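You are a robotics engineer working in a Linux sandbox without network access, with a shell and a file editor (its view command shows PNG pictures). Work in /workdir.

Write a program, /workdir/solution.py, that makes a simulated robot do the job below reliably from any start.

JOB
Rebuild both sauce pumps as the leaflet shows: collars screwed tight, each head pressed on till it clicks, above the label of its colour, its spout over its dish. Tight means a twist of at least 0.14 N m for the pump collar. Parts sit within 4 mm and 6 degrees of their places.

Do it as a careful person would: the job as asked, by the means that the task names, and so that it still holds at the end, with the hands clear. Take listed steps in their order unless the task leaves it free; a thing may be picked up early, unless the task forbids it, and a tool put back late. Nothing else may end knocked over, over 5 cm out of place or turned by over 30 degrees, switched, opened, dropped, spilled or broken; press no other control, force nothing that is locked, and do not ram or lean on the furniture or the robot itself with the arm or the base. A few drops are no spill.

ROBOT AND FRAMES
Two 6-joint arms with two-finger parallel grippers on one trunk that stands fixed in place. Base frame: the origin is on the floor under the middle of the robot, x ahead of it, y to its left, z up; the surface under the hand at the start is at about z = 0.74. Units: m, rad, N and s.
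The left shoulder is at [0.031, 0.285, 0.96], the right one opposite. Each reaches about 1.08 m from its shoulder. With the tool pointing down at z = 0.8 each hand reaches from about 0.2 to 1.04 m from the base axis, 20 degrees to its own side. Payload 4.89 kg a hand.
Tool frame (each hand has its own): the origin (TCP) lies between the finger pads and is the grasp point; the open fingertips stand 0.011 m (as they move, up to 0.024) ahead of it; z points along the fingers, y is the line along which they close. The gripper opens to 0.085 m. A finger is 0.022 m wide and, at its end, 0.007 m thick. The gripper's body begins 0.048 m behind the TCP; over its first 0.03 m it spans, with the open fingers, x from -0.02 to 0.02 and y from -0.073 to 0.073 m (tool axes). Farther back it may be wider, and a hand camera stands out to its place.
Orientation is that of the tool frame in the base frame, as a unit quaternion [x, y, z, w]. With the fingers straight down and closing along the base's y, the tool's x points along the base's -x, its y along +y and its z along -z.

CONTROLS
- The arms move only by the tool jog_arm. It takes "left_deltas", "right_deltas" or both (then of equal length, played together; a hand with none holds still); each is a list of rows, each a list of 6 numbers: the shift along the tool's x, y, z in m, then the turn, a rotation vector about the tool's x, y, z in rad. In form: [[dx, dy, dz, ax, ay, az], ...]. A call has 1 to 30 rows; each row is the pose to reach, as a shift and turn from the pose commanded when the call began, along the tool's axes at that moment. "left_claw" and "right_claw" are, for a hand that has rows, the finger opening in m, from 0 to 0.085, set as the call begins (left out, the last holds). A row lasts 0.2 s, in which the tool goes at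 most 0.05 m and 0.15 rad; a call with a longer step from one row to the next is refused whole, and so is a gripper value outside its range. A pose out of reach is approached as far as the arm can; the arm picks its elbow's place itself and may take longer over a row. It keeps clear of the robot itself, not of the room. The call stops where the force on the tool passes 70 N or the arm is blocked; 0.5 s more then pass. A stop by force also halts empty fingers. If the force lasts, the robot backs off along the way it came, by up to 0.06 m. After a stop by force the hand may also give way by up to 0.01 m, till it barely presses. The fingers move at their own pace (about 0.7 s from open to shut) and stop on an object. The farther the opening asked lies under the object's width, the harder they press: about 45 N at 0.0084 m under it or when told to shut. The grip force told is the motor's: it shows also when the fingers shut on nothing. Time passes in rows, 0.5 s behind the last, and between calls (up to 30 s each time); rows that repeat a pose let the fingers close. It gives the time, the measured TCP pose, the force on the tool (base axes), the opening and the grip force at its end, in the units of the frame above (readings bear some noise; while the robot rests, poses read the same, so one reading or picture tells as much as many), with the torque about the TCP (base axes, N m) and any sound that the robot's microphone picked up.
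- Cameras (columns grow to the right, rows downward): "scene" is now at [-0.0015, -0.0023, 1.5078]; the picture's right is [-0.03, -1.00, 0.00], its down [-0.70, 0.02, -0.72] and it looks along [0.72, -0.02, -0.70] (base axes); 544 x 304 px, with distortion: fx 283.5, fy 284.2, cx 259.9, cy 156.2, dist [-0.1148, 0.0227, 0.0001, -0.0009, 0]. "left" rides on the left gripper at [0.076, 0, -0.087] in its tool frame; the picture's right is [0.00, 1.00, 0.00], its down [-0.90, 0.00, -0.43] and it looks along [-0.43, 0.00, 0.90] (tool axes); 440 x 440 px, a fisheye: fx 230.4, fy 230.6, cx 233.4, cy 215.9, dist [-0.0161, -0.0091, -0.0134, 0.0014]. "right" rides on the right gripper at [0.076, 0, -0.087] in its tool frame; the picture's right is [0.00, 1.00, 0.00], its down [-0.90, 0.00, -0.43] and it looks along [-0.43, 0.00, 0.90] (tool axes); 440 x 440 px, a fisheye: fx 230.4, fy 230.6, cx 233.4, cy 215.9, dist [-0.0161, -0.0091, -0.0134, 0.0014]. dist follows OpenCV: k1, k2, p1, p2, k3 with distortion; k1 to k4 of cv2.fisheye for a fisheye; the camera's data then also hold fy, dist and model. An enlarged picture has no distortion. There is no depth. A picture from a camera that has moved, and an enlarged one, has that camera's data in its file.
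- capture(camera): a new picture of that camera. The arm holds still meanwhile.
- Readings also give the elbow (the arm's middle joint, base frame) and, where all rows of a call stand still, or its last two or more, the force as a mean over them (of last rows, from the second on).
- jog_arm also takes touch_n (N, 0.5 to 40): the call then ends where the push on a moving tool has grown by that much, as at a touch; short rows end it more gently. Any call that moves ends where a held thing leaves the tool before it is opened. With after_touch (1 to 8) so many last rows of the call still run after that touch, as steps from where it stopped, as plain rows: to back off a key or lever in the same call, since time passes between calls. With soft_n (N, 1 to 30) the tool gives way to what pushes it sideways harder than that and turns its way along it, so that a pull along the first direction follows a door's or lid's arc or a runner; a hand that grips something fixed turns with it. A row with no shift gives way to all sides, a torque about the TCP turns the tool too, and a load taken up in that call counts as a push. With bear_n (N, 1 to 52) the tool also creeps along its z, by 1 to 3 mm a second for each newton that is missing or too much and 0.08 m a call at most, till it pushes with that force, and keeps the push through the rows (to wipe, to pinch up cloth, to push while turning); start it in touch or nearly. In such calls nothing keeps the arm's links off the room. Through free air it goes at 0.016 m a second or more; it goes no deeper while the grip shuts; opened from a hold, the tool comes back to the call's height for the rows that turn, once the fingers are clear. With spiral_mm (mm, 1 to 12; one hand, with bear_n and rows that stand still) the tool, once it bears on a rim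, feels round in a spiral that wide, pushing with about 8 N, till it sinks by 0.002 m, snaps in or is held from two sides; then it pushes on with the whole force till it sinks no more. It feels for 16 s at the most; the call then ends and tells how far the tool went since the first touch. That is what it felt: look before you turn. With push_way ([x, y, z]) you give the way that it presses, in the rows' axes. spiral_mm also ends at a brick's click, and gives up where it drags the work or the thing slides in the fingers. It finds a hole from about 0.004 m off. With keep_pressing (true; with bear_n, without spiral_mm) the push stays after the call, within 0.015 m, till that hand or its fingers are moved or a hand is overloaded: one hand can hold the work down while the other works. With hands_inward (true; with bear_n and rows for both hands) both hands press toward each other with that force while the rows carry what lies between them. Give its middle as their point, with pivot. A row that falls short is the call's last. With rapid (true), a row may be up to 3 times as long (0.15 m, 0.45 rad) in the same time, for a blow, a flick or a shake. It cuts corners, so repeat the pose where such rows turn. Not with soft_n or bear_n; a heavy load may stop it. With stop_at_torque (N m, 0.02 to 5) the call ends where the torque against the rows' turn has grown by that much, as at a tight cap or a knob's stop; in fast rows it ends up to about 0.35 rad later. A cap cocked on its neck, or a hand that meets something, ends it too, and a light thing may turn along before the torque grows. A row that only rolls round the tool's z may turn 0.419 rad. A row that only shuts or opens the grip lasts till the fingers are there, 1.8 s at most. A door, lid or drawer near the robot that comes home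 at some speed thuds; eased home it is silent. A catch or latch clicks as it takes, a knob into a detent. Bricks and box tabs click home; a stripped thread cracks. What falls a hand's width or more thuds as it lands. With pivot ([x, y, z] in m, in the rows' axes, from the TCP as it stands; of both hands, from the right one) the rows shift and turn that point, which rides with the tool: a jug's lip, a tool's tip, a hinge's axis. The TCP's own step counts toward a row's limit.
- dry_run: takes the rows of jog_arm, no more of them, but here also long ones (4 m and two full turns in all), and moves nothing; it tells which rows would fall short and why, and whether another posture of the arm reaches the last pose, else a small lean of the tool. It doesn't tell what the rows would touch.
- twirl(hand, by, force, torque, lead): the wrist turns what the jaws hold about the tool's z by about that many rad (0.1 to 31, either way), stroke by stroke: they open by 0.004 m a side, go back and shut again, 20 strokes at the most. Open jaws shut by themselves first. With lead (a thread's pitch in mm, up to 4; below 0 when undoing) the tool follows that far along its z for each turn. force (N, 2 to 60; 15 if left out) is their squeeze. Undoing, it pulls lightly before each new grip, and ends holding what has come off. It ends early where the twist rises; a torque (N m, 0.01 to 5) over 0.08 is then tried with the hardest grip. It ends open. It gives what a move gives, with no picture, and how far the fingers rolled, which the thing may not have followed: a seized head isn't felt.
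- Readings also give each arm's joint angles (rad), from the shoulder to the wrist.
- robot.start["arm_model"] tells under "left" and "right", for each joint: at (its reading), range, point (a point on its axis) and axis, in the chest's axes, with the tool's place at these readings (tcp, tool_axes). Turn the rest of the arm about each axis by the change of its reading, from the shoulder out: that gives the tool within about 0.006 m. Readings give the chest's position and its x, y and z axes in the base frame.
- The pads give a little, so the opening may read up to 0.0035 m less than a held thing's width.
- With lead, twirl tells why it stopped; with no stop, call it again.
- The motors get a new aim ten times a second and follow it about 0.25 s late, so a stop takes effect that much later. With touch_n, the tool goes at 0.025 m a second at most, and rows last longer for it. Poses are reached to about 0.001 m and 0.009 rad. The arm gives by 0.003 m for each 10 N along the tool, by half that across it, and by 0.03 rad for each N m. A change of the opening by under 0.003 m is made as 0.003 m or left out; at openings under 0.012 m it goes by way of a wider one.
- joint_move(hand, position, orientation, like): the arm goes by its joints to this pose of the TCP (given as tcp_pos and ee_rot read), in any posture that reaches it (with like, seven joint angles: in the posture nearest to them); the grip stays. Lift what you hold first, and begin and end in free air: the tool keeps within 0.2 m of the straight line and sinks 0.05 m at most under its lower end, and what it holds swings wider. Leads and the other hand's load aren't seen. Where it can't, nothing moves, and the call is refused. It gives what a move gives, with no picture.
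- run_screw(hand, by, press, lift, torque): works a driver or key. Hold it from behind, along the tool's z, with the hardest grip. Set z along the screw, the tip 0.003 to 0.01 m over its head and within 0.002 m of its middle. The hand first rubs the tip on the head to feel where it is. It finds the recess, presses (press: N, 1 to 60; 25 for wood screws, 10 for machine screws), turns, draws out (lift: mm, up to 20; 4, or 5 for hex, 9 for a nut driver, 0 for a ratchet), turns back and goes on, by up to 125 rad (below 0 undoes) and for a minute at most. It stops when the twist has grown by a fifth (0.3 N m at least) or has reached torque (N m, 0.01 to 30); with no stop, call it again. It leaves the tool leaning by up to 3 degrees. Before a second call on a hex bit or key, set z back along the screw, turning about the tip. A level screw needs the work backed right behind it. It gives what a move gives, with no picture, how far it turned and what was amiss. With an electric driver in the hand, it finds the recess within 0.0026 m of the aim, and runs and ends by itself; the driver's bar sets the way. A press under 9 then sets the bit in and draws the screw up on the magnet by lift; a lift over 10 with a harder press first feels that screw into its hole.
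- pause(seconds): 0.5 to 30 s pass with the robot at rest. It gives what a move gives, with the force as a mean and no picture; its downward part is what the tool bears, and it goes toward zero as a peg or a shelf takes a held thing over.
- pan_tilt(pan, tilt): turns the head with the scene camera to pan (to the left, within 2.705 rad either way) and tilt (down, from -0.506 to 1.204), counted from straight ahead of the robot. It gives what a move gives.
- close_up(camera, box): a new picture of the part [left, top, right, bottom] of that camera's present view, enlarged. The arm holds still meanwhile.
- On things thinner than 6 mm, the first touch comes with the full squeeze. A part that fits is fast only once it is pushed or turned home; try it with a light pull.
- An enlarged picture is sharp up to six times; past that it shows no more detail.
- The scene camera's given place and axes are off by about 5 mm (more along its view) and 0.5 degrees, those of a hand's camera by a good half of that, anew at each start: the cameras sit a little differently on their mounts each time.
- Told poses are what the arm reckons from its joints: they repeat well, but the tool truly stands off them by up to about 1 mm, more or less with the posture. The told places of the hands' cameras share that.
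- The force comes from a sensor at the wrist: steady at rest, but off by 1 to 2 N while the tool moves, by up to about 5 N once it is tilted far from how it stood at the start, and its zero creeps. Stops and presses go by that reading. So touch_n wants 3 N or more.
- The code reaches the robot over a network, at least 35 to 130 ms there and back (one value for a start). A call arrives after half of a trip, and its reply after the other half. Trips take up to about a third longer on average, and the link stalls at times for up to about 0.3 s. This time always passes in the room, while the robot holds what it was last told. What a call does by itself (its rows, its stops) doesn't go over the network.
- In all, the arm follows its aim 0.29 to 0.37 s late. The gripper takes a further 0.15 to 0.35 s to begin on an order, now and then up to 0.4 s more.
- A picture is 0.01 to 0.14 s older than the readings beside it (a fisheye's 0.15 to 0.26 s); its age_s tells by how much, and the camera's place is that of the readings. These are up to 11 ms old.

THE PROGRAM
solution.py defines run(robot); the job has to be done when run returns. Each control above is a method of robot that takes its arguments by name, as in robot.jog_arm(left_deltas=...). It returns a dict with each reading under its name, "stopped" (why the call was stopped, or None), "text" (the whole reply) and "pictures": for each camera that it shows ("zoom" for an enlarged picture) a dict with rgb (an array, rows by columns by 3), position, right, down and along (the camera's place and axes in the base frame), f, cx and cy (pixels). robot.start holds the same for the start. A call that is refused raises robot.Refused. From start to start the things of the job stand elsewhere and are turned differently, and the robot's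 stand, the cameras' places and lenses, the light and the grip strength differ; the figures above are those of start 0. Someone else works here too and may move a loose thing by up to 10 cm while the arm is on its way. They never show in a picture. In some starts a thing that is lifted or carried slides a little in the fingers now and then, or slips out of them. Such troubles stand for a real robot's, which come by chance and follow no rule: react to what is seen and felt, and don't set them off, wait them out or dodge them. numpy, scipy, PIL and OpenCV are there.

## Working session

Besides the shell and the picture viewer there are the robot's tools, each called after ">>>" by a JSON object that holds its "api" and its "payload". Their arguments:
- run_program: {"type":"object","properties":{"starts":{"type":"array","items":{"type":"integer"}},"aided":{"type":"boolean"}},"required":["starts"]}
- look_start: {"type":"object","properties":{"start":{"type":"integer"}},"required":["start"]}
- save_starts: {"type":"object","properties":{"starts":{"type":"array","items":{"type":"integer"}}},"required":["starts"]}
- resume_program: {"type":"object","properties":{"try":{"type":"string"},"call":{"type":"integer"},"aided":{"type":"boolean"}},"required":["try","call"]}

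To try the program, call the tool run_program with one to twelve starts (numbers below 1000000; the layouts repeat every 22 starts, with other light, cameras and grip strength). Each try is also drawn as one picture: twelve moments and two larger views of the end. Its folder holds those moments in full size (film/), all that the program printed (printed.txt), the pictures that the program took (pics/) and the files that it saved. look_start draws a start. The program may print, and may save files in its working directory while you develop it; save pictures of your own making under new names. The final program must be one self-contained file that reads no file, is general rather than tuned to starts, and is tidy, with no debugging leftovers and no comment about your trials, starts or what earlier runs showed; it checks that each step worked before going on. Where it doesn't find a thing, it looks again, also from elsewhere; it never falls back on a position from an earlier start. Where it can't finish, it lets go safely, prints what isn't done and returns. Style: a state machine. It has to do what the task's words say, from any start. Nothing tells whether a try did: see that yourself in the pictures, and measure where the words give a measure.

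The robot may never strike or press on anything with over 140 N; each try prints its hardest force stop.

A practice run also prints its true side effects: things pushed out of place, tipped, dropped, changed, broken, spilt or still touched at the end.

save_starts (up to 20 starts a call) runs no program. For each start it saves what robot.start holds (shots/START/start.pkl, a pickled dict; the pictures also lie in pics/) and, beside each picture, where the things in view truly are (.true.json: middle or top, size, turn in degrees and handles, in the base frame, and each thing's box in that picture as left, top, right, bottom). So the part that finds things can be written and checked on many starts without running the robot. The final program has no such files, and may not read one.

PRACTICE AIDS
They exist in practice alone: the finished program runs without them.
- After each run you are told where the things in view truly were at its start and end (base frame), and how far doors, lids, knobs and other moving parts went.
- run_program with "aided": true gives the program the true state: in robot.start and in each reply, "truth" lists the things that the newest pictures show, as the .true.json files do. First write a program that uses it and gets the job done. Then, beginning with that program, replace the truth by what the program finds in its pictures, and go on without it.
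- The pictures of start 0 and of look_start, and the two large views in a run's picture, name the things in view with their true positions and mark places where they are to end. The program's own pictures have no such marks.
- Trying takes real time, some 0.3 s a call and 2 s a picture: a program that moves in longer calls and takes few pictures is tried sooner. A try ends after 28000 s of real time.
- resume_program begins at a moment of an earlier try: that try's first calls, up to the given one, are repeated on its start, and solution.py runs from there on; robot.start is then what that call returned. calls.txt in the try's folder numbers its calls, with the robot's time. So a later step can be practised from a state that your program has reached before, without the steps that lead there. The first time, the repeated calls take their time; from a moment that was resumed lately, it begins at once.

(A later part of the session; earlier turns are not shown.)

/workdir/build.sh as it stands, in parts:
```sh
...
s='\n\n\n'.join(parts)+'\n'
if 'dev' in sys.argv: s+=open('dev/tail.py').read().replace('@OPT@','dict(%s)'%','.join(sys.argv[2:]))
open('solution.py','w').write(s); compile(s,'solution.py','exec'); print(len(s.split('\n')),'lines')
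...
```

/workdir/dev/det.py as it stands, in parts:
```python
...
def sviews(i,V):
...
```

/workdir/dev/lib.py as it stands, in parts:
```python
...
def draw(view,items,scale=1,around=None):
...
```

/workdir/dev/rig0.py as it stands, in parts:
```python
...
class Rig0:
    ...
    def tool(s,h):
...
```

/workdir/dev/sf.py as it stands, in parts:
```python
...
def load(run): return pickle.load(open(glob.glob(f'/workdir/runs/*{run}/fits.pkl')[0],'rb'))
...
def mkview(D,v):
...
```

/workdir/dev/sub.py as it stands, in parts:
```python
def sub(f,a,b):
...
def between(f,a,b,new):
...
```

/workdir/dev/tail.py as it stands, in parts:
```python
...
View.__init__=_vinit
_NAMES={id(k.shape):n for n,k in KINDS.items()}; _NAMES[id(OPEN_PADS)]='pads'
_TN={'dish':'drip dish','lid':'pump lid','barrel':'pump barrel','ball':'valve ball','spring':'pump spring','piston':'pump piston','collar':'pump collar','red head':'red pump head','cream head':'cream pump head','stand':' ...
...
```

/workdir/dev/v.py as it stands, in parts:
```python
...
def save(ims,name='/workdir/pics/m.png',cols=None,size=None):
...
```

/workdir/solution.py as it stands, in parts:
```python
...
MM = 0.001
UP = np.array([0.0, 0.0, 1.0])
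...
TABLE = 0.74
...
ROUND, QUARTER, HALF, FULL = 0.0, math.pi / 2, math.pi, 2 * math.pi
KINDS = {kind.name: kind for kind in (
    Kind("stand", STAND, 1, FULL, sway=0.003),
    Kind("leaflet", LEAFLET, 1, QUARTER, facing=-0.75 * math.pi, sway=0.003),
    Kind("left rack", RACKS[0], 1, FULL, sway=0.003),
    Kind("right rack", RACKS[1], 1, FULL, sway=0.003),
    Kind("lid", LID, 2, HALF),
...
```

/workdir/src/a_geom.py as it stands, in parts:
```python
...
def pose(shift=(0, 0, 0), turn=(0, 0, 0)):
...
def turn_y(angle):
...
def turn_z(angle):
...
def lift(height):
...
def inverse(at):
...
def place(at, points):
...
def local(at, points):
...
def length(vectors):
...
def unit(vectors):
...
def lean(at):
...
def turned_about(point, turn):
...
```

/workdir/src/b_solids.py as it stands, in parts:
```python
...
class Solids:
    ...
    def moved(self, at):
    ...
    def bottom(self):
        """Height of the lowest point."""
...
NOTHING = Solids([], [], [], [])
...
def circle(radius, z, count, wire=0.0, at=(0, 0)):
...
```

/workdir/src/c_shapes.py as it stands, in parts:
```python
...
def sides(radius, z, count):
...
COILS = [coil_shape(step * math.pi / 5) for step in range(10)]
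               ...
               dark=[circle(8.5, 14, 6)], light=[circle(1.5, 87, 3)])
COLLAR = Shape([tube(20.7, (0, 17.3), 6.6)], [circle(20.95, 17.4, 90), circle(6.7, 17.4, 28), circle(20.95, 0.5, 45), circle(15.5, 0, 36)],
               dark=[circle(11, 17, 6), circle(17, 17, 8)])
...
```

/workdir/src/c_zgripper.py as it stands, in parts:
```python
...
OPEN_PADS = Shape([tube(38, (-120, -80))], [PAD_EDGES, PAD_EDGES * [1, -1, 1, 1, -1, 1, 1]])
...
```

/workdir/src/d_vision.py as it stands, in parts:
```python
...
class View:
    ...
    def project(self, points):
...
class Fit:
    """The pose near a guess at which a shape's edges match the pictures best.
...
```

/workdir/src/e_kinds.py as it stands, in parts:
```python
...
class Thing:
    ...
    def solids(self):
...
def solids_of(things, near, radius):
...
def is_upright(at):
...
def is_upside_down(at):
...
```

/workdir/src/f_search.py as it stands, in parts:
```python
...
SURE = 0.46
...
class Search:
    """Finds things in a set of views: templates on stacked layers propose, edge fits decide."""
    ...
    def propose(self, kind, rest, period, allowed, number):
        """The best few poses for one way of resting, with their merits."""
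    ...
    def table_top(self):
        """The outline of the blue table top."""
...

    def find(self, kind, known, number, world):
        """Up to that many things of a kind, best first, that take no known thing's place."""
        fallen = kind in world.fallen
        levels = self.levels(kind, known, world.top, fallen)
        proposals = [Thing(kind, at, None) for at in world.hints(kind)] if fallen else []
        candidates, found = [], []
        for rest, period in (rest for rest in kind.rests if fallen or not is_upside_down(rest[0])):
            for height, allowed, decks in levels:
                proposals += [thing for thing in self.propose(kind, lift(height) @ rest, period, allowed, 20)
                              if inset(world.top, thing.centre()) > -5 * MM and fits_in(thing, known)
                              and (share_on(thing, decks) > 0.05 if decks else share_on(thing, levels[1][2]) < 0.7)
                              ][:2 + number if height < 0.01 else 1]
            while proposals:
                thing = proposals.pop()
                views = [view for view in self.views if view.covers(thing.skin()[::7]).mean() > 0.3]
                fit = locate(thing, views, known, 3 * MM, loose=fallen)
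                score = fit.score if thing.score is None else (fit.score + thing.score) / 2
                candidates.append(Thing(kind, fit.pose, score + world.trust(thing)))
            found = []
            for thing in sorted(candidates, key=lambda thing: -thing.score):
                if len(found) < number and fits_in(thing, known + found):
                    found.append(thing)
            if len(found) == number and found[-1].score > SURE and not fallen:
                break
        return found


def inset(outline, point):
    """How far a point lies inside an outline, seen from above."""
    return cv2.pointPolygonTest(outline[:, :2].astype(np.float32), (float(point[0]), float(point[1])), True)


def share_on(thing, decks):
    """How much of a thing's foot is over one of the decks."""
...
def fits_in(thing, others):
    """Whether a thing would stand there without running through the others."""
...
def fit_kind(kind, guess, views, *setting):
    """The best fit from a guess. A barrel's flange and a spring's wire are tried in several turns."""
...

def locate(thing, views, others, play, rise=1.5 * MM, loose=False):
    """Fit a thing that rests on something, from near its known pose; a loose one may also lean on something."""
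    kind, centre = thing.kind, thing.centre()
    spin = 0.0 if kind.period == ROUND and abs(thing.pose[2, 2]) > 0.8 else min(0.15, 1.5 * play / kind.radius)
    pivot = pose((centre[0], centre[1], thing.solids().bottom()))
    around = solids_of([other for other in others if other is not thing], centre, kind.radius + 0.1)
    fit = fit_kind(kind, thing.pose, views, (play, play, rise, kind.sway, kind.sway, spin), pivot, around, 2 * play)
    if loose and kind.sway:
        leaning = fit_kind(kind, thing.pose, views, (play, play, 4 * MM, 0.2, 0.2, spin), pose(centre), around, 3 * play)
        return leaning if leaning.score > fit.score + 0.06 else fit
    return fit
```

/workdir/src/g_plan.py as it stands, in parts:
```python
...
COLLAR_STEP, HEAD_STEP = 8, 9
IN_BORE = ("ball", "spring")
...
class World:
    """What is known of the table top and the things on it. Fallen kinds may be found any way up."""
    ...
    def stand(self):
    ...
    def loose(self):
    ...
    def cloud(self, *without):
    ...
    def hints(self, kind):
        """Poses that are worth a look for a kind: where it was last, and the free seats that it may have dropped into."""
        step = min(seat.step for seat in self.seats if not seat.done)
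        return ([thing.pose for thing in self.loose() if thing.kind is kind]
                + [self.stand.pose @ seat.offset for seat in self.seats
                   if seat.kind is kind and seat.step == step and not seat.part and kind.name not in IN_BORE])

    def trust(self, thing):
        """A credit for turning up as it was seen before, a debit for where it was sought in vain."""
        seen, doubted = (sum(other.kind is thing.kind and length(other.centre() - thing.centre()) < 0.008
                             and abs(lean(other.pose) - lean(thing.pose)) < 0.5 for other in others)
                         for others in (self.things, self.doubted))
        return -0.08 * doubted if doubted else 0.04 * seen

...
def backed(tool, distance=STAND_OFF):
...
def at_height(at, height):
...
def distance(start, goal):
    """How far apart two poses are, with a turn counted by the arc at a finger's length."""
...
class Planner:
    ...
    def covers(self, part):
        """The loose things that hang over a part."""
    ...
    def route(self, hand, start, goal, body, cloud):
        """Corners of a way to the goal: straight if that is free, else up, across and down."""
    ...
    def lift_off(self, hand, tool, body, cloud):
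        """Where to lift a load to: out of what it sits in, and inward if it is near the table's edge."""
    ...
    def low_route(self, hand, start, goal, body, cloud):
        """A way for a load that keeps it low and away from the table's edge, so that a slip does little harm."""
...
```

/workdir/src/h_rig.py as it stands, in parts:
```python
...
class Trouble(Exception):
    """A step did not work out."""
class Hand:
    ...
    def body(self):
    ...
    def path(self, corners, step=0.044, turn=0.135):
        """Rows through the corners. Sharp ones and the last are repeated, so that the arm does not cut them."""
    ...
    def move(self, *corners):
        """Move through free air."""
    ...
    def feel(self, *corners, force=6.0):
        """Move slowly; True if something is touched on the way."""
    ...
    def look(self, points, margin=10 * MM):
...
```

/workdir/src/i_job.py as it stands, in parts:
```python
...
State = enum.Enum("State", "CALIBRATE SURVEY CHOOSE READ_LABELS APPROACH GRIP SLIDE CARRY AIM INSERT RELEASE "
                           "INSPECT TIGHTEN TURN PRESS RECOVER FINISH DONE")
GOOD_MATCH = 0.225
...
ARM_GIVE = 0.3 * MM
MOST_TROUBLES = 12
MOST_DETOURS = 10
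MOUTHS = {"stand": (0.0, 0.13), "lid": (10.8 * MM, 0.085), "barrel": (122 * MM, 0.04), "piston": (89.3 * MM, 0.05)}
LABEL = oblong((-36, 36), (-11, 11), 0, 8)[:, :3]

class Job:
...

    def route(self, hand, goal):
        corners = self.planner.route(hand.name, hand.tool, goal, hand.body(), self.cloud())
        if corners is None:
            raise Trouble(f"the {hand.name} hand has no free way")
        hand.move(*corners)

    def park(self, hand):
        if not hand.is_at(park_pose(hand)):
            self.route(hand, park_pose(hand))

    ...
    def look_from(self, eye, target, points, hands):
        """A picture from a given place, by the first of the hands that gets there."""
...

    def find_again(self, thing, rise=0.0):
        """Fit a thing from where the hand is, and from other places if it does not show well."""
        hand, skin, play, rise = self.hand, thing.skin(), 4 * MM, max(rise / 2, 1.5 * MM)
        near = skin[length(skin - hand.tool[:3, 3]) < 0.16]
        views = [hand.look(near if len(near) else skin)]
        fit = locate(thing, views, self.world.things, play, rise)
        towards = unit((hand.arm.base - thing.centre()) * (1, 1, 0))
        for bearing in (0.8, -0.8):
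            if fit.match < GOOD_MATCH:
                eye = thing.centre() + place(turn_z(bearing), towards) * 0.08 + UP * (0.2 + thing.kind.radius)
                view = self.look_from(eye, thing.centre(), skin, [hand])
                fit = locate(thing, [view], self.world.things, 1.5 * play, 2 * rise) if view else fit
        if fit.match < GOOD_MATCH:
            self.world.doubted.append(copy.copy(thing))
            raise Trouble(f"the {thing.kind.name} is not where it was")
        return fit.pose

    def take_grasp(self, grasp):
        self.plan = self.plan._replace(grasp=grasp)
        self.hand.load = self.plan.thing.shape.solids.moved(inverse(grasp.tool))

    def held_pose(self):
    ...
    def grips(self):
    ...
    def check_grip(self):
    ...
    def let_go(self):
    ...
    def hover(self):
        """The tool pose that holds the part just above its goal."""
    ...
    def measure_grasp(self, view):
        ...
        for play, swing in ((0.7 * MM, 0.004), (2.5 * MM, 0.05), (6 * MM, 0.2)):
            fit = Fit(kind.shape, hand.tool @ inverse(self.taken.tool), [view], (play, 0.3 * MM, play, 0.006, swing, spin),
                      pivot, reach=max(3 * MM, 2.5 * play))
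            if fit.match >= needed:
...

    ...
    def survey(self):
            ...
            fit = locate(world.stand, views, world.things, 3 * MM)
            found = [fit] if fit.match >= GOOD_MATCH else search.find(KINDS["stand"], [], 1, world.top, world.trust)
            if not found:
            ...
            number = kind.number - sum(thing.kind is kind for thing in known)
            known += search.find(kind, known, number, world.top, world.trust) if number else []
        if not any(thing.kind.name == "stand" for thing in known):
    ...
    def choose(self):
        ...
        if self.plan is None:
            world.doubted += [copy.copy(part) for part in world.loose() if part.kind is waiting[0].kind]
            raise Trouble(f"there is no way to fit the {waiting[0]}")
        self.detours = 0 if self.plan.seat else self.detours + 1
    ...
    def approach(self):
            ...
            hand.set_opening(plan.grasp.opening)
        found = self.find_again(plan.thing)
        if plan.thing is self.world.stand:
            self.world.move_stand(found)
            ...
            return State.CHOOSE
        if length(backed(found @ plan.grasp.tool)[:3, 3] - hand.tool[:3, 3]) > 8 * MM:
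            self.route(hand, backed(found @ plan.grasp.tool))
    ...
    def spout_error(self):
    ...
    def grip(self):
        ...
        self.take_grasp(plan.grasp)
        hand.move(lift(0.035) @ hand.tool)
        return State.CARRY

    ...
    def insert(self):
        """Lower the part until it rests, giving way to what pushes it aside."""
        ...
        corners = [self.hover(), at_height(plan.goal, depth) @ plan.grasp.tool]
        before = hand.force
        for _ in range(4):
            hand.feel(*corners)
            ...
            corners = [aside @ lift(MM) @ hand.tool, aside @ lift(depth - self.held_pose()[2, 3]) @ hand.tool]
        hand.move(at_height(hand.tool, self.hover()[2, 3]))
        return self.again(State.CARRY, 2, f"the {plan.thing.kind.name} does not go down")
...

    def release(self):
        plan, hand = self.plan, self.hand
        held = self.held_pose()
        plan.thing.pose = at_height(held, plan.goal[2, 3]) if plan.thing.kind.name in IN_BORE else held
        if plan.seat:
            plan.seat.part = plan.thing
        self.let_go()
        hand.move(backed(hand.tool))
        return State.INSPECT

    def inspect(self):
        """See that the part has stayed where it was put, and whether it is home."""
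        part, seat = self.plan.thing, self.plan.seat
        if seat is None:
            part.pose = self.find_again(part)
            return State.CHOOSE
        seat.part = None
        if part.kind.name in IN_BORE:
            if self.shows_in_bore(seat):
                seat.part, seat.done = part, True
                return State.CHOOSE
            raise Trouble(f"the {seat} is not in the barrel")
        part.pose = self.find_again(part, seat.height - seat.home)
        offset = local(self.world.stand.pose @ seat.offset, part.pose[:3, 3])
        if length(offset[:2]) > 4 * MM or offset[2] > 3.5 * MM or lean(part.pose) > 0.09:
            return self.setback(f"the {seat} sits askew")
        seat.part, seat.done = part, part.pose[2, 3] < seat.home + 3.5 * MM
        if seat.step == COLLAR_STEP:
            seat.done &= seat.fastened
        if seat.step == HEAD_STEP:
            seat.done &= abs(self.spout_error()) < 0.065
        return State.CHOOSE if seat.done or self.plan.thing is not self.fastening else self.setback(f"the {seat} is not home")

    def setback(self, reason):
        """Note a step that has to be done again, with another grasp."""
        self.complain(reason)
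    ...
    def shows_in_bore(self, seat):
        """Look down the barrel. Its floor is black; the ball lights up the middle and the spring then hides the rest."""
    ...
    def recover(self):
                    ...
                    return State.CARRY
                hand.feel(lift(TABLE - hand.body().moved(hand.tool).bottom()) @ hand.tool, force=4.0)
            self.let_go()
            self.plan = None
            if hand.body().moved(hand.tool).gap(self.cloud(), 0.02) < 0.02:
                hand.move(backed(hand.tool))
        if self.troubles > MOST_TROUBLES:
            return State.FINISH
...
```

```bash
cd /workdir && cat dev/sub.py dev/det.py dev/detall.sh dev/mem.py dev/mock.py dev/mocklie.py dev/lib.py dev/sv.py dev/sf.py
```

```text
def sub(f,a,b):
    f='/workdir/'+f; s=open(f).read(); assert s.count(a)>=1,(f,a); open(f,'w').write(s.replace(a,b))
def between(f,a,b,new):
    f='/workdir/'+f; s=open(f).read(); i=s.index(a); j=s.index(b,i) if b else len(s); open(f,'w').write(s[:i]+new+s[j:])
from lib import *
NAME={'drip dish':'dish','pump lid':'lid','pump barrel':'barrel','valve ball':'ball','pump spring':'spring','pump piston':'piston','pump collar':'collar','red pump head':'red head','cream pump head':'cream head','twin pump stand':'stand'}
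def sviews(i,V):
    out=[]
    for z in V:
        if z['name']=='survey': v=cview(i,z); v.blockers=gripper(0.085).moved(z['tool']); out.append(v)
    return out
if __name__=='__main__':
  rng=[int(a) for a in sys.argv[1:]] or range(20)
  for i in rng:
    V=views(i); T=[t for t in truth_of(i,V) if t['name'] in NAME]; t0=time.time()
    S=Search(sviews(i,V),(0.5,-0.78),(1.3,0.78)); known=[]; rows=[]; top=S.table_top()
    for n,k in KINDS.items():
        t1=time.time(); F=S.find(k,known,k.number+1,top,lambda t:0); known+=F[:k.number]; s=''
        for q,f in enumerate(F):
            c=[t for t in T if NAME[t['name']]==n]; d=min([length(np.array(t['centre'])-f.centre()) for t in c] or [np.nan])*1000
            rows.append((i,n,q<k.number,d,f.score,0,0,*f.centre(),lean(f.pose),len(c)==k.number))
            s+=' %s%.2f(%.2f %.2f) d%.1f'%('' if q<k.number else '|| ',f.score,0,0,d)
        if len(rng)<3: print(n,s,'%.1fs'%(time.time()-t1))
    print(i,'time %.1f'%(time.time()-t0),len(S.layers),end='; ',flush=True)
    pickle.dump((rows,[(t.kind.name,t.pose,t.score) for t in known]),open(f'/workdir/dev/det_{i}.pkl','wb'))
(OMP_NUM_THREADS=1 python det.py 0 1 2 3 4 5 6 7 8 9 & OMP_NUM_THREADS=1 python det.py 10 11 12 13 14 15 16 17 18 19; wait) | tail -c 300; echo; python detsum.py
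from sf import *
import resource
D=load('016_start4'); r=lambda: resource.getrusage(resource.RUSAGE_SELF).ru_maxrss//1024
print('base',r()); V=[mkview(D,v) for v in D['surveys'][0]]; print('views',r()); t0=time.time()
S=Search(V,(0.5,-0.78),(1.3,0.78)); print('overheads',r(),time.time()-t0); top=S.table_top(); known=[]
for k in KINDS.values():
    known+=S.find(k,known,k.number,top,lambda t:0); print(k.name,r(),len(S.layers),'%.1f'%(time.time()-t0),end='; ')
from lib import *
def arms_of(i=0):
    st=pickle.load(open(f'/workdir/shots/{i}/start.pkl','rb'))
    return {h:Arm(st['arm_model'][h],np.array(st['chest position'])) for h in HANDS}
def world_of(i):
    K=pickle.load(open(f'/workdir/dev/det_{i}.pkl','rb'))[1]; w=World(); w.things=[Thing(KINDS[n],T,s) for n,T,s in K]
    c=(w.things[2].pose[:2,3]+w.things[3].pose[:2,3])/2
    w.top=c+np.array([[-0.22,-0.65],[0.48,-0.65],[0.48,0.65],[-0.22,0.65]]); return w
PARK={h:pose((0.45,s*0.62,1.12))@POINTING_DOWN for h,s in (('left',1),('right',-1))}
def simulate(w,arms):
    P=Planner(w,arms); out=[]; at=dict(PARK); last=None
    for step in range(45):
        open_=[s for s in w.seats if not s.part]
        if not open_: return out,True
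        t0=time.time()
        p=P.stand_move() if not w.seated() and not P.works_at(w.stand.pose) else P.next_move([s for s in open_ if s.step==open_[0].step])
        dt=time.time()-t0
        if not p: out.append('NOPLAN:'+open_[0].kind.name+('' if P.works_at(w.stand.pose) else '(stand)')); return out,False
        h,g,th=p.hand,p.grasp,p.thing; tag=''
        if last and last!=h:
            if not P.route(last,at[last],PARK[last],gripper(.06)+CAMERA_BODY,w.cloud()): tag+='!park'
            at[last]=PARK[last]
        last=h; tool=th.pose@g.tool
        if not P.route(h,at[h],backed(tool),gripper(g.opening)+CAMERA_BODY,w.cloud()): tag+='!go'
        if th is w.stand:
            out.append('STAND%s%.0f/%.0f'%(h[0],*(p.goal[:2,3]-th.pose[:2,3])*1000)+'p%.0f'%math.degrees(g.pitch)+tag); w.move_stand(p.goal); at[h]=backed(p.goal@g.tool); continue
        hover=at_height(p.goal,p.seat.entry+0.012)@g.tool if p.seat else lift(.035)@p.goal@g.tool
        if not P.route(h,lift(.035)@tool,hover,gripper(g.width)+CAMERA_BODY+th.shape.solids.moved(inverse(g.tool)),w.cloud(th)): tag+='!carry'
        th.pose=p.goal; end=p.goal@g.tool
        if p.seat: p.seat.part=th; end=lift(let_go_height(p.seat,p.goal,end,g.width)-p.goal[2,3])@end
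        at[h]=backed(end)
        out.append((th.kind.name[:4] if p.seat else '>'+th.kind.name[:4].upper())+h[0]+('%.0f'%math.degrees(g.pitch) if g.pitch else '')+tag+('(%.0fs)'%(time.time()-t0) if time.time()-t0>4 else ''))
    return out,False
if __name__=='__main__':
    arms=arms_of()
    for i in map(int,sys.argv[1:]):
        t0=time.time(); out,ok=simulate(world_of(i),arms); print(i,'OK' if ok else 'FAIL','%.0fs'%(time.time()-t0),' '.join(out),flush=True)
"""lying parts offline: mocklie.py SEED N"""
from mock import *
arms=arms_of(); rng=np.random.default_rng(int(sys.argv[1]))
def stage(i,step):
    w=world_of(i); P=Planner(w,arms)
    while not P.works_at(w.stand.pose):
        p=P.stand_move()
        if p.thing is w.stand: w.move_stand(p.goal)
        else: p.thing.pose=p.goal
    w.seats[-1].kind=KINDS['red head']
    for s in w.seats:
        if s.step<step:
            s.part=next(t for t in w.loose() if t.kind is s.kind); s.part.pose=at_height(w.stand.pose@s.offset,s.home)
    return w,P
only=sys.argv[3:] 
for n in range(int(sys.argv[2])):
    i=rng.integers(20); name,step=[('barrel',4),('spring',6),('piston',7),('cream head',9),('red head',9)][rng.integers(5)]
    w,P=stage(i,step); part=rng.choice([t for t in w.loose() if t.kind.name==name]); home=part.pose[:3,3].copy()
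    racks=[t for t in w.things if 'rack' in t.kind.name]
    for _ in range(200):
        rest=part.kind.rests[1+rng.integers(len(part.kind.rests)-1)][0]
        part.pose=pose((*(home[:2]+rng.normal(size=2)*.02),TABLE))@turn_z(rng.uniform(0,FULL))@rest
        if part.solids().gap(w.cloud(part),.002)>=.001 and inset(w.top,part.centre())>.01: break
    if only and str(n) not in only: continue
    out=[]; t0=time.time(); c=part.centre(); hd=math.degrees(math.atan2(part.pose[1,2],part.pose[0,2])); ok=False
    for k in range(8):
        open_=[s for s in w.seats if not s.part and s.step==step]
        if not open_: ok=True; break
        p=P.next_move(open_)
        if not p: out.append('NOPLAN'); break
        h,g,th=p.hand,p.grasp,p.thing; tool=th.pose@g.tool; tag=''
        if not P.route(h,PARK[h],backed(tool),gripper(g.opening)+CAMERA_BODY,w.cloud()): tag+='!go'
        hover=at_height(p.goal,p.seat.entry+0.012)@g.tool if p.seat else lift(.022)@p.goal@g.tool
        if not P.route(h,lift(.035)@tool,hover,gripper(g.width)+CAMERA_BODY+th.shape.solids.moved(inverse(g.tool)),w.cloud(th)): tag+='!carry'
        th.pose=p.goal
        if p.seat: p.seat.part=th
        out.append(('' if p.seat else '>' if lean(p.goal)<.5 else '_')+th.kind.name[:4]+h[0]+'%.0f'%math.degrees(g.pitch)+tag)
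    if not ok or len(out)>3 or '!' in ''.join(out) or time.time()-t0>15: print(n,i,name,(c[:2]*1000).round(),'hd %.0f'%hd,'OK' if ok else 'FAIL','%.0fs'%(time.time()-t0),' '.join(out),flush=True)
print('done')
import glob,sys,time,pickle
sys.path.insert(0,'/workdir/dev'); sys.path.insert(0,'/workdir')
from v import *
for _f in sorted(glob.glob('/workdir/src/*.py')): exec(compile(open(_f).read().replace('self.edges = np.concatenate(edges)','self.edges = np.concatenate(edges); self.groups = np.repeat(np.arange(len(edges)),[len(e) for e in edges])'),_f,'exec'))
np.set_printoptions(precision=2,suppress=True,linewidth=170)
def told(z):
    R=np.column_stack([z['right'],z['down'],z['along']]); U,_,Vt=np.linalg.svd(R); T=np.eye(4); T[:3,:3]=U@Vt; T[:3,3]=z['position']; return T
def draw(view,items,scale=1,around=None):
    im=np.clip(np.exp(view.image)-12,0,255).astype(np.uint8)
    im=cv2.resize(im,None,fx=scale,fy=scale,interpolation=cv2.INTER_CUBIC)
    for shape,at,col in items:
        rows,p,t,n=view.outline(shape,at,around or NOTHING)
        for u in view.project(p): cv2.circle(im,tuple(int(round(x*16)) for x in (u+0.5)*scale-0.5),int(16*0.9),col,-1,cv2.LINE_AA,4)
    return im
_CAL=pickle.load(open('/workdir/dev/calibf.pkl','rb'))
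def E_of(i,h): p=_CAL[i,h]; return pose(p[:3]*MM,p[3:6]*1e-3)
def mount_of(V,h):
    M=np.array([inverse(z['tool'])@told(z) for z in V if z['hand']==h]); T=np.eye(4); T[:3,3]=M[:,:3,3].mean(0); T[:3,:3]=Rotation.from_matrix(M[:,:3,:3]).mean().as_matrix(); return T
def cview(i,z): return View(z,told(z)@E_of(i,z['hand']))
def ortho(view,at,xr,yr,res,grid=5,gain=1):
    xs=np.arange(xr[0],xr[1],res); ys=np.arange(yr[1],yr[0],-res); X,Y=np.meshgrid(xs,ys)
    P=place(at,np.stack([X,Y,0*X],-1)*MM)
    im=np.clip((np.exp(view.sample(view.image,P))-12)*gain,0,255).astype(np.uint8); ov=im.copy()
    for k in range(int(np.ceil(xr[0]/grid)),int(xr[1]/grid)+1): c=int(round((k*grid-xr[0])/res)); cv2.line(ov,(c,0),(c,len(ys)),(255,255,0),1)
    for k in range(int(np.ceil(yr[0]/grid)),int(yr[1]/grid)+1): c=int(round((yr[1]-k*grid)/res)); cv2.line(ov,(0,c),(len(xs),c),(255,255,0),1)
    im=cv2.addWeighted(im,0.8,ov,0.2,0)
    for k in range(int(np.ceil(xr[0]/grid)),int(xr[1]/grid)+1):
        if k%2==0: cv2.putText(im,str(k*grid),(int((k*grid-xr[0])/res)-8,10),0,0.35,(255,0,0),1)
    for k in range(int(np.ceil(yr[0]/grid)),int(yr[1]/grid)+1):
        if k%2==0: cv2.putText(im,str(k*grid),(0,int((yr[1]-k*grid)/res)+3),0,0.35,(255,0,0),1)
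    return im
import lay
def truth_of(i,V=None):
    out={}
    for t in lay.things(i)+[t for z in (V or views(i)) for t in z['truth']]:
        k=next((k for k in out if k[0]==t['name'] and length(np.subtract(k[1],t['centre']))<0.01),(t['name'],tuple(t['centre']))); out[k]=t
    return list(out.values())

SH={'drip dish':(DISH,(0,0,8.5)),'pump lid':(LID,(0,0,13)),'pump barrel':(BARREL,(0,0,61)),'valve ball':(BALL,(0,0,8)),'pump spring':(SPRING,(0,0,25)),'pump piston':(PISTON,(0,0,44.5)),'pump collar':(COLLAR,(0,0,8.5)),'red pump head':(RED_HEAD,(0,-42,23)),'cream pump head':(CREAM_HEAD,(0,-42,23)),'twin pump stand':(STAND,(0,0,52.5))}
def true_pose(t):
    """only for upright things"""
    T=pose((*t['centre'][:2],t['foot_top_z'][0]))@turn_z(math.radians(t['yaw'])); c=SH[t['name']][1]
    return T@pose((-c[0]*MM,-c[1]*MM,0))
"""sv.py RUN survey-number x y [RUN n x y ...]: the survey views round a point"""
from sf import *
a=sys.argv[1:]; ims=[]
while a:
    D=load(a[0]); p=np.array([float(a[2]),float(a[3]),0.755]); V=[mkview(D,v) for v in D['surveys'][int(a[1])]]; a=a[4:]
    V=sorted([v for v in V if v.covers(p[None],30)[0]],key=lambda v:length(v.eye-p))[:2]
    for v in V:
        im=np.clip(np.exp(v.image)-12,0,255).astype(np.uint8); ims.append(cv2.resize(cv2.getRectSubPix(im,(200,200),tuple(map(float,v.project(p)))),(400,400),interpolation=cv2.INTER_CUBIC))
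save(ims,cols=min(4,len(ims)),size=330)
"""sf.py RUN fit-numbers...: draws fits (guess red, result green)"""
from lib import *
import glob
SHAPES={n:k.shape for n,k in KINDS.items()}; SHAPES['pads']=OPEN_PADS
def load(run): return pickle.load(open(glob.glob(f'/workdir/runs/*{run}/fits.pkl')[0],'rb'))
def solids(d): return Solids(*d.values())
def mkview(D,v):
    w=View(dict(rgb=cv2.imdecode(D['pics'][v['num']],1),f=v['f'],cx=v['centre'][0]+.5,cy=v['centre'][1]+.5),v['camera'],solids(v['blockers'])); w.num=v['num']; return w
if __name__=='__main__':
    ims=[]; raw='raw' in sys.argv
    for a in sys.argv[1:]:
        if a=='raw': continue
        if 'start' in a: D=load(a); continue
        f=D['fits'][int(a)]
        for v in f['views']:
            w=mkview(D,v); im=draw(w,[] if raw else [(SHAPES[f['name']],f['guess'],(255,0,0)),(SHAPES[f['name']],f['pose'],(0,255,0))],around=solids(f['around']))
            cv2.putText(im,'%s %s %.2f'%(a,f['name'],f['match']),(4,16),0,0.55,(255,255,0),2); ims.append(im)
    save(ims,cols=min(len(ims),4 if len(ims)>6 else 3),size=440 if len(ims)<=6 else 360)
```

```bash
cd /workdir && cp -r src bak/src4 && cat > /tmp/e1.py <<'EOF'
import sys; sys.path.insert(0,'/workdir/dev')
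from sub import *
J='src/i_job.py'
sub(J,'MOST_TROUBLES = 12','MOST_TROUBLES = 14')
sub(J,'MOST_DETOURS = 10\n','MOST_DETOURS = 10\nNUDGES = np.array([(1.5, 0), (-3, 0), (4.5, 0), (-6, 0), (3, 1.5), (0, -3)]) * MM\n')
between(J,'    def route(self, hand, goal):','    def park(','''    def route(self, hand, goal):
        way = hand.name, hand.tool, goal, hand.body(), self.cloud()
        carrying = self.taken and hand is self.hand and distance(hand.tool, goal) > 0.1
        corners = carrying and self.planner.low_route(*way) or self.planner.route(*way)
        if corners is None:
            raise Trouble(f"the {hand.name} hand has no free way")
        hand.move(*corners)

''')
between(J,'    def find_again(self','    def take_grasp','''    def find_again(self, thing, rise=0.0, fallen=False):
        """Fit a thing from where the hand is, and from other places too if it has fallen or does not show well."""
        hand, skin, things = self.hand, thing.skin(), self.world.things
        play, rise = 4 * MM, max(rise / 2, 1.5 * MM)
        near = skin[length(skin - hand.tool[:3, 3]) < 0.16]
        views = [hand.look(near if len(near) else skin)]
        fit = locate(thing, views, things, play, rise, fallen)
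        towards = unit((hand.arm.base - thing.centre()) * (1, 1, 0))
        for bearing in (0.8, -0.8):
            if fit.match < GOOD_MATCH or fallen and len(views) < 2:
                eye = thing.centre() + place(turn_z(bearing), towards) * 0.08 + UP * (0.2 + thing.kind.radius)
                view = self.look_from(eye, thing.centre(), skin, [hand])
                if view:
                    views.append(view)
                    fit = locate(thing, views, things, 1.5 * play, 2 * rise, fallen)
                    if fit.match < GOOD_MATCH:
                        fit = locate(thing, [view], things, 1.5 * play, 2 * rise, fallen)
        if fit.match < GOOD_MATCH:
            self.world.doubt(thing)
            raise Trouble(f"the {thing.kind.name} is not where it was")
        return fit.pose

''')
sub(J,'''            fit = Fit(kind.shape, hand.tool @ inverse(self.taken.tool), [view], (play, 0.3 * MM, play, 0.006, swing, spin),
                      pivot, reach=max(3 * MM, 2.5 * play))''','''            fit = fit_kind(kind, hand.tool @ inverse(self.taken.tool), [view], (play, 0.3 * MM, play, 0.006, swing, spin),
                           pivot, NOTHING, max(3 * MM, 2.5 * play))''')
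sub(J,'search.find(KINDS["stand"], [], 1, world.top, world.trust)','search.find(KINDS["stand"], [], 1, world)')
sub(J,'search.find(kind, known, number, world.top, world.trust)','search.find(kind, known, number, world)')
sub(J,'''            world.doubted += [copy.copy(part) for part in world.loose() if part.kind is waiting[0].kind]
''','''            world.doubt(*(part for part in world.loose() if part.kind is waiting[0].kind))
            world.fallen.update(seat.kind for seat in waiting)
''')
sub(J,'''        found = self.find_again(plan.thing)
''','''        found = self.find_again(plan.thing, fallen=plan.thing.kind in self.world.fallen and plan.thing in self.world.loose())
''')
sub(J,'''        if length(backed(found @ plan.grasp.tool)[:3, 3] - hand.tool[:3, 3]) > 8 * MM:''','''        if distance(hand.tool, backed(found @ plan.grasp.tool)) > 0.015:''')
sub(J,'''        hand.move(lift(0.035) @ hand.tool)
''','''        hand.move(self.planner.lift_off(hand.name, hand.tool, hand.body(), self.cloud()))
''')
between(J,'        before = hand.force\n','        hand.move(at_height(hand.tool, self.hover()','''        before, nudges = hand.force, iter(NUDGES)
        across = unit(hand.tool[:3, 1] * (1, 1, 0))
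        for _ in range(len(NUDGES) + 1):
            hand.feel(*corners)
            self.check_grip()
            if self.held_pose()[2, 3] < height + (2.2 * MM if seat else 6 * MM):
                return State.PRESS if seat and seat.step == HEAD_STEP else State.RELEASE
            push = (hand.force - before) * (1, 1, 0)
            aside = pose(unit(push) * 0.7 * MM if length(push) > 1.0 else next(nudges, (0, 0)) @ np.array([np.cross(UP, across), across]))
            raised = lift(2 * MM) @ hand.tool
            corners = [raised, aside @ raised, aside @ lift(depth - self.held_pose()[2, 3]) @ hand.tool]
''')
between(J,'    def release(self):','    def inspect(','''    def release(self):
        plan, hand = self.plan, self.hand
        falls = plan.thing.kind.name in IN_BORE or not self.grips()
        plan.thing.pose = at_height(self.held_pose(), plan.goal[2, 3]) if falls else self.held_pose()
        if plan.seat:
            plan.seat.part = plan.thing
        self.let_go()
        hand.move(backed(hand.tool))
        if is_upright(plan.goal):
            return State.INSPECT
        self.world.fallen.add(plan.thing.kind)
        return State.SURVEY

''')
between(J,'    def inspect(self):','    def setback(','''    def inspect(self):
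        """See that the part has stayed where it was put, and whether it is home."""
        part, seat = self.plan.thing, self.plan.seat
        if seat is None:
            part.pose = self.find_again(part)
            return State.CHOOSE
        seat.part = None
        if part.kind.name in IN_BORE:
            if not self.shows_in_bore(seat):
                self.world.fallen.add(part.kind)
                raise Trouble(f"the {seat} is not in the barrel")
            seat.done = True
        else:
            part.pose = self.find_again(part, seat.height - seat.home)
            offset = local(self.world.stand.pose @ seat.offset, part.pose[:3, 3])
            if length(offset[:2]) > 4 * MM or offset[2] > 3.5 * MM or lean(part.pose) > 0.09:
                return self.setback(f"the {seat} sits askew")
            seat.done = (part.pose[2, 3] < seat.home + 3.5 * MM and (seat.step != COLLAR_STEP or seat.fastened)
                         and (seat.step != HEAD_STEP or abs(self.spout_error()) < 0.065))
        seat.part = part
        if seat.done:
            self.troubles = 0
        return State.CHOOSE if seat.done or part is not self.fastening else self.setback(f"the {seat} is not home")

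''')
sub(J,'''                hand.feel(lift(TABLE - hand.body().moved(hand.tool).bottom()) @ hand.tool, force=4.0)
''','''                hand.feel(lift(TABLE - hand.body().moved(hand.tool).bottom()) @ hand.tool, force=4.0)
            if self.taken:
                self.world.fallen.add(plan.thing.kind)
                if plan.seat and length((self.held_pose() - plan.goal)[:2, 3]) < 0.01:
                    return State.RELEASE
''')
G='src/g_plan.py'
sub(G,'''    def trust(self, thing):''','''    def doubt(self, *things):
        """Note things that were not as the search had them; if that happens again, they may lie any way up."""
        for thing in things:
            if any(other.kind is thing.kind for other in self.doubted):
                self.fallen.add(thing.kind)
            self.doubted.append(copy.copy(thing))

    def trust(self, thing):''')
sub(G,'step = min(seat.step for seat in self.seats if not seat.done)','step = min((seat.step for seat in self.seats if not seat.done), default=None)')
S='src/f_search.py'
sub(S,'if len(found) < number and fits_in(thing, known + found):','if len(found) < number and fits_in(thing, found):')
between(S,'def locate(',None,'''def locate(thing, views, others, play, rise=1.5 * MM, fallen=False):
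    """Fit a thing that rests on something, from near its known pose. A fallen one may lean, or be the other way up."""
    kind, centre = thing.kind, thing.centre()
    on_end = abs(thing.pose[2, 2]) > 0.8
    spin = 0.0 if kind.period == ROUND and on_end else min(0.15, 1.5 * play / kind.radius)
    pivot = pose((centre[0], centre[1], thing.solids().bottom()))
    around = solids_of([other for other in others if other is not thing], centre, kind.radius + 0.1)
    resting = (play, play, rise, kind.sway, kind.sway, spin), pivot, around, 2 * play
    leaning = (play, play, 4 * MM, 0.2, 0.2, spin), pose(centre), around, 3 * play
    fits = [(0.0, fit_kind(kind, thing.pose, views, *resting))]
    if fallen and kind.sway:
        fits.append((0.06, fit_kind(kind, thing.pose, views, *leaning)))
        if on_end and any(is_upside_down(rest) for rest, _ in kind.rests):
            fits.append((0.02, fit_kind(kind, thing.pose @ turned_about(kind.centre, turn_y(HALF)), views, *resting)))
    return max(fits, key=lambda option: option[1].score - option[0])[1]
''')
sub(S,'locate(thing, views, known, 3 * MM, loose=fallen)','locate(thing, views, known, 3 * MM, fallen=fallen)')
sub('dev/det.py','known=[]; rows=[]; top=S.table_top()','known=[]; rows=[]; W=World(); W.top=S.table_top()')
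sub('dev/det.py','k.number+1,top,lambda t:0)','k.number+1,W)')
sub('dev/mem.py','top=S.table_top(); known=[]','W=World(); W.top=S.table_top(); known=[]')
sub('dev/mem.py','k.number,top,lambda t:0)','k.number,W)')
sub('dev/tail.py',"_NAMES[id(OPEN_PADS)]='pads'","_NAMES[id(OPEN_PADS)]='pads'; _NAMES.update({id(c):'spring' for c in COILS})")
sub('dev/mock.py',"    w.top=c+","    w.seats[-1].kind=KINDS['red head']\n    w.top=c+")
EOF
python /tmp/e1.py && ./build.sh && cd dev && OMP_NUM_THREADS=1 python mem.py; echo; bash detall.sh
```

```text
1988 lines
base 164
views 204
overheads 346 1.4987013339996338
stand 347 7 2.6; leaflet 348 10 2.9; left rack 351 13 3.4; right rack 355 13 4.1; lid 355 13 4.5; red head 375 16 4.9; barrel 389 21 6.2; cream head 391 21 7.2; dish 391 22 7.5; collar 391 22 7.9; piston 398 23 8.7; spring 403 25 9.5; ball 403 25 9.7; 
5; 11 time 13.4 25; 1 time 14.5 25; 12 time 12.4 25; 2 time 13.1 25; 13 time 13.6 25; 3 time 13.9 25; 14 time 13.5 25; 4 time 15.0 25; 15 time 13.6 25; 5 time 14.0 25; 16 time 14.1 25; 6 time 13.3 25; 17 time 14.2 25; 7 time 13.8 25; 18 time 13.7 25; 8 time 13.6 25; 19 time 13.0 25; 9 time 12.9 25; 
stand      n=20 true min 0.45@10 med 0.54 (fit 0.00/0.00 merit 0.00/0.00) dmax 2.7 | next max 0.26@10 (fit 0.00 merit 0.00) med 0.24
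leaflet    n=20 true min 0.33@16 med 0.69 (fit 0.00/0.00 merit 0.00/0.00) dmax 0.0 | next max 0.27@8 (fit 0.00 merit 0.00) med 0.27
left rack  n=20 true min 0.41@10 med 0.46 (fit 0.00/0.00 merit 0.00/0.00) dmax 0.0 | next max 0.34@12 (fit 0.00 merit 0.00) med 0.32
right rack n=20 true min 0.38@8 med 0.46 (fit 0.00/0.00 merit 0.00/0.00) dmax 0.0 | next max 0.24@6 (fit 0.00 merit 0.00) med 0.18
lid        n=40 true min 0.56@17 med 0.65 (fit 0.00/0.00 merit 0.00/0.00) dmax 2.6 | next max 0.35@15 (fit 0.00 merit 0.00) med 0.30
red head   n=20 true min 0.47@17 med 0.56 (fit 0.00/0.00 merit 0.00/0.00) dmax 3.7 | next max 0.41@12 (fit 0.00 merit 0.00) med 0.34
barrel     n=40 true min 0.42@12 med 0.54 (fit 0.00/0.00 merit 0.00/0.00) dmax 2.5 | next max 0.37@4 (fit 0.00 merit 0.00) med 0.35
cream head n=20 true min 0.47@17 med 0.59 (fit 0.00/0.00 merit 0.00/0.00) dmax 5.6 | next max 0.42@19 (fit 0.00 merit 0.00) med 0.37
dish       n=40 true min 0.48@6 med 0.57 (fit 0.00/0.00 merit 0.00/0.00) dmax 2.5 | next max 0.43@14 (fit 0.00 merit 0.00) med 0.40
collar     n=36 true min 0.47@11 med 0.67 (fit 0.00/0.00 merit 0.00/0.00) dmax 2.0 | next max 0.62@0 (fit 0.00 merit 0.00) med 0.38
      BAD 6 [563.59   0.66   0.     0.     1.05   0.7    0.76   1.57] True
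      BAD 7 [307.38   0.6    0.     0.     0.98   0.66   0.76   1.57] True
      BAD 10 [742.26   0.56   0.     0.     0.96   0.65   0.76   1.57] True
      BAD 16 [628.63   0.57   0.     0.     1.13  -0.74   0.76   1.57] True
piston     n=40 true min 0.42@17 med 0.50 (fit 0.00/0.00 merit 0.00/0.00) dmax 3.2 | next max 0.29@15 (fit 0.00 merit 0.00) med 0.24
spring     n=40 true min 0.41@7 med 0.47 (fit 0.00/0.00 merit 0.00/0.00) dmax 2.9 | next max 0.35@15 (fit 0.00 merit 0.00) med 0.28
ball       n=39 true min 0.35@3 med 0.49 (fit 0.00/0.00 merit 0.00/0.00) dmax 5.3 | next max 0.40@9 (fit 0.00 merit 0.00) med 0.24
      BAD 9 [358.81   0.41   0.     0.     0.83   0.7    0.75   0.  ] True
```

```bash
cd /workdir/dev && cat v.py showdet.py && cat > t5.py <<'EOF'
from det import *
ims=[]
for i,x,y in ((6,1.05,.70),(16,1.13,-.74),(9,.83,.70)):
    V=sviews(i,views(i)); K=pickle.load(open(f'det_{i}.pkl','rb'))[1]; p=np.array([x,y,.755])
    n,T,s=min(K,key=lambda k:length(k[1][:3,3]-p))
    v=min([v for v in V if v.covers(p[None],10)[0]],key=lambda v:length(v.eye-p))
    im=draw(v,[(KINDS[n].shape,T,(255,0,0))]); ims.append(cv2.resize(cv2.getRectSubPix(im,(200,200),tuple(map(float,v.project(p)))),(400,400),interpolation=cv2.INTER_CUBIC))
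save(ims,cols=3,size=330)
EOF
python t5.py
```

```text
import pickle,glob,numpy as np,cv2,sys
def views(i):
    f=glob.glob(f'/workdir/runs/01[01]_start{i}/views.pkl')[0]
    V=pickle.load(open(f,'rb'))
    for z in V:
        for k in ('position','right','down','along'): z[k]=np.array(z[k],float)
    return V
def save(ims,name='/workdir/pics/m.png',cols=None,size=None):
    cols=cols or len(ims)
    if size: ims=[cv2.resize(np.ascontiguousarray(i),(size,int(size*i.shape[0]/i.shape[1])),interpolation=cv2.INTER_AREA if size<i.shape[1] else cv2.INTER_CUBIC) for i in ims]
    h=max(i.shape[0] for i in ims); w=max(i.shape[1] for i in ims)
    W=np.zeros((h*((len(ims)+cols-1)//cols),w*cols,3),np.uint8)
    for j,i in enumerate(ims): W[(j//cols)*h:(j//cols)*h+i.shape[0],(j%cols)*w:(j%cols)*w+i.shape[1]]=i
    cv2.imwrite(name,W[...,::-1])
from det import *
# usage: start x y  ...
a=sys.argv[1:]; ims=[]
for q in range(0,len(a),3):
    i=int(a[q]); P=np.array([float(a[q+1]),float(a[q+2]),0.76]); V=views(i); K=pickle.load(open(f'det_{i}.pkl','rb'))[1]
    vs=sorted([v for v in sviews(i,V) if v.covers(P)],key=lambda v:length(v.project(P)-220))[:2]
    for v in vs:
        im=draw(v,[(KINDS[n].shape,T,(0,255,0)) for n,T,s in K],scale=3); u=(v.project(P)*3).astype(int); im=cv2.copyMakeBorder(im,200,200,200,200,0)
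        im=im[u[1]+40:u[1]+360,u[0]+40:u[0]+360].copy(); cv2.putText(im,str(i),(4,16),0,0.6,(255,0,0),2); ims.append(im)
save(ims,cols=min(6,len(ims)),size=280)
```

View /workdir/pics/m.png

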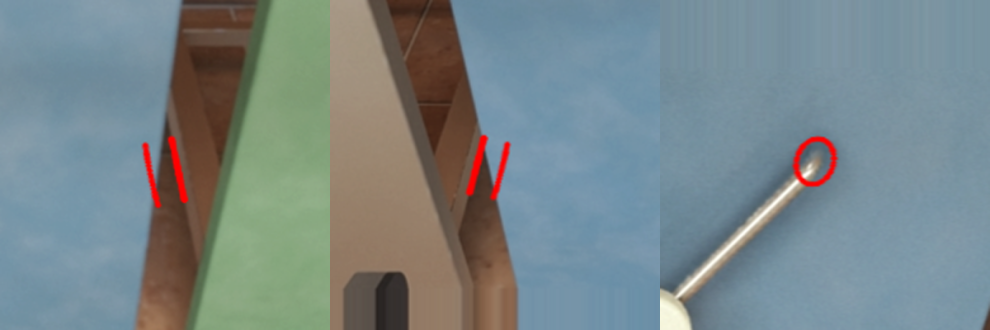

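```bash
cd /workdir && cat > /tmp/e2.py <<'EOF'
import sys; sys.path.insert(0,'/workdir/dev')
from sub import *
S='src/f_search.py'
between(S,'    def find(self, kind','def inset(','''    def confirm(self, proposal, known, world):
        """The proposed thing after a fit to the views. A hint has no merit of its own, and may sit in a seat."""
        views = [view for view in self.views if view.covers(proposal.skin()[::7]).mean() > 0.3]
        fit = locate(proposal, views, known, 3 * MM, fallen=proposal.kind in world.fallen)
        score = fit.score if proposal.score is None else (fit.score + proposal.score) / 2
        thing = Thing(proposal.kind, fit.pose, score + world.trust(proposal))
        return [thing] if proposal.score is None or fits_in(thing, known) else []

    def find(self, kind, known, number, world):
        """Up to that many things of a kind, best first, that take no known thing's place."""
        fallen = kind in world.fallen
        levels = self.levels(kind, known, world.top, fallen)
        proposals = [Thing(kind, at, None) for at in world.hints(kind)] if fallen else []
        candidates, found = [], []
        for rest, period in (rest for rest in kind.rests if fallen or not is_upside_down(rest[0])):
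            overhang = 5 * MM if is_upright(rest) else -5 * MM
            for height, allowed, decks in levels:
                proposals += [thing for thing in self.propose(kind, lift(height) @ rest, period, allowed, 20)
                              if inset(world.top, thing.centre()) > -overhang and fits_in(thing, known)
                              and (share_on(thing, decks) > 0.05 if decks else share_on(thing, levels[1][2]) < 0.7)
                              ][:2 + number if height < 0.01 else 1]
            while proposals:
                candidates += self.confirm(proposals.pop(), known, world)
            found = []
            for thing in sorted(candidates, key=lambda thing: -thing.score):
                if len(found) < number and fits_in(thing, found):
                    found.append(thing)
            if len(found) == number and found[-1].score > SURE and not fallen:
                break
        return found


''')
sub('src/c_shapes.py','circle(20.95, 0.5, 45), circle(15.5, 0, 36)],','circle(20.95, 0.5, 45), circle(15.5, 0, 36),\n                sides(20.95, (1, 16.5), 12)],')
EOF
python /tmp/e2.py && cd dev && bash detall.sh | cut -c1-150 | tail -16
cat > srch.py <<'EOF'
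"""srch.py RUN survey# kinds...: redo a survey offline with these kinds fallen"""
from sf import *
TN={'dish':'drip dish','lid':'pump lid','barrel':'pump barrel','ball':'valve ball','spring':'pump spring','piston':'pump piston','collar':'pump collar','red head':'red pump head','cream head':'cream pump head'}
TC={'dish':(0,0,8.5),'lid':(0,0,13),'barrel':(0,0,61),'ball':(0,0,8),'spring':(0,0,25),'piston':(0,0,44.5),'collar':(0,0,8.5),'red head':(0,-42,23),'cream head':(0,-42,23)}
D=load(sys.argv[1]); n=int(sys.argv[2]); V=[mkview(D,v) for v in D['surveys'][n]]
S=Search(V,(0.5,-0.78),(1.3,0.78)); W=World(); W.top=S.table_top(); old=[Thing(KINDS[k],T,s) for k,T,s in D['worlds'][n][0]]
for name in sys.argv[3:]:
    k=KINDS[name]; W.things=[t for t in old if t.kind is not k]; W.fallen={k}; t0=time.time()
    known=[t for t in W.things if list(KINDS).index(t.kind.name)<list(KINDS).index(name) or t.pose[2,3]>.755]
    for s in W.seats: s.done=True
    F=S.find(k,known,k.number+2,W)
    print(name,'%.0fs'%(time.time()-t0),'; '.join('%s lean %.0f %.2f'%((place(f.pose,np.array(TC[name])*MM)*1000).round(),math.degrees(lean(f.pose)),f.score) for f in F))
    print('   true',[((np.array(t['centre'])*1000).round(),t.get('tilt')) for t in D['truths'][n] if t['name']==TN[name]])
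EOF
export OMP_NUM_THREADS=1; python srch.py 016_start2 -1 "red head" "cream head" & python srch.py 016_start4 -1 "red head" "cream head"; wait
```

```text
5; 1 time 13.6 25; 11 time 13.2 25; 2 time 12.5 25; 12 time 12.2 25; 13 time 12.4 25; 3 time 13.5 25; 14 time 11.7 25; 4 time 13.7 25; 15 time 12.4 25
stand      n=20 true min 0.45@10 med 0.54 (fit 0.00/0.00 merit 0.00/0.00) dmax 2.7 | next max 0.26@10 (fit 0.00 merit 0.00) med 0.24
leaflet    n=20 true min 0.33@16 med 0.69 (fit 0.00/0.00 merit 0.00/0.00) dmax 0.0 | next max 0.27@8 (fit 0.00 merit 0.00) med 0.27
left rack  n=20 true min 0.41@10 med 0.46 (fit 0.00/0.00 merit 0.00/0.00) dmax 0.0 | next max 0.34@12 (fit 0.00 merit 0.00) med 0.32
right rack n=20 true min 0.38@8 med 0.46 (fit 0.00/0.00 merit 0.00/0.00) dmax 0.0 | next max 0.24@6 (fit 0.00 merit 0.00) med 0.18
lid        n=40 true min 0.56@17 med 0.65 (fit 0.00/0.00 merit 0.00/0.00) dmax 2.6 | next max 0.35@15 (fit 0.00 merit 0.00) med 0.30
red head   n=20 true min 0.47@17 med 0.56 (fit 0.00/0.00 merit 0.00/0.00) dmax 3.7 | next max 0.40@17 (fit 0.00 merit 0.00) med 0.30
barrel     n=40 true min 0.42@12 med 0.54 (fit 0.00/0.00 merit 0.00/0.00) dmax 2.5 | next max 0.37@4 (fit 0.00 merit 0.00) med 0.35
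cream head n=20 true min 0.47@17 med 0.59 (fit 0.00/0.00 merit 0.00/0.00) dmax 5.6 | next max 0.39@0 (fit 0.00 merit 0.00) med 0.36
dish       n=40 true min 0.48@6 med 0.57 (fit 0.00/0.00 merit 0.00/0.00) dmax 2.5 | next max 0.43@14 (fit 0.00 merit 0.00) med 0.40
collar     n=40 true min 0.47@11 med 0.66 (fit 0.00/0.00 merit 0.00/0.00) dmax 1.9 | next max 0.22@7 (fit 0.00 merit 0.00) med 0.13
piston     n=40 true min 0.42@17 med 0.50 (fit 0.00/0.00 merit 0.00/0.00) dmax 3.2 | next max 0.29@15 (fit 0.00 merit 0.00) med 0.24
spring     n=40 true min 0.41@7 med 0.47 (fit 0.00/0.00 merit 0.00/0.00) dmax 2.9 | next max 0.32@4 (fit 0.00 merit 0.00) med 0.26
ball       n=40 true min 0.35@3 med 0.49 (fit 0.00/0.00 merit 0.00/0.00) dmax 5.3 | next max 0.37@12 (fit 0.00 merit 0.00) med 0.24
red head 2s [726. 674. 763.] lean 1 0.24; [1021. -594.  763.] lean 3 0.24; [ 979. -576.  763.] lean 2 0.22
   true []
cream head 7s [723. 674. 763.] lean 180 0.50; [1050.   69.  763.] lean 1 0.36; [903.  56. 767.] lean 76 0.36
   true [(array([721., 674., 763.]), 180)]
red head 2s [ 649. -151.  763.] lean 179 0.48; [1057.  703.  763.] lean 3 0.31; [1026.  698.  763.] lean 11 0.30
   true []
cream head 8s [1008.   13.  762.] lean 17 0.36; [1006.  125.  757.] lean 57 0.35; [1010.  198.  764.] lean 10 0.35
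   true [(array([783., 140., 933.]), 0)]
```

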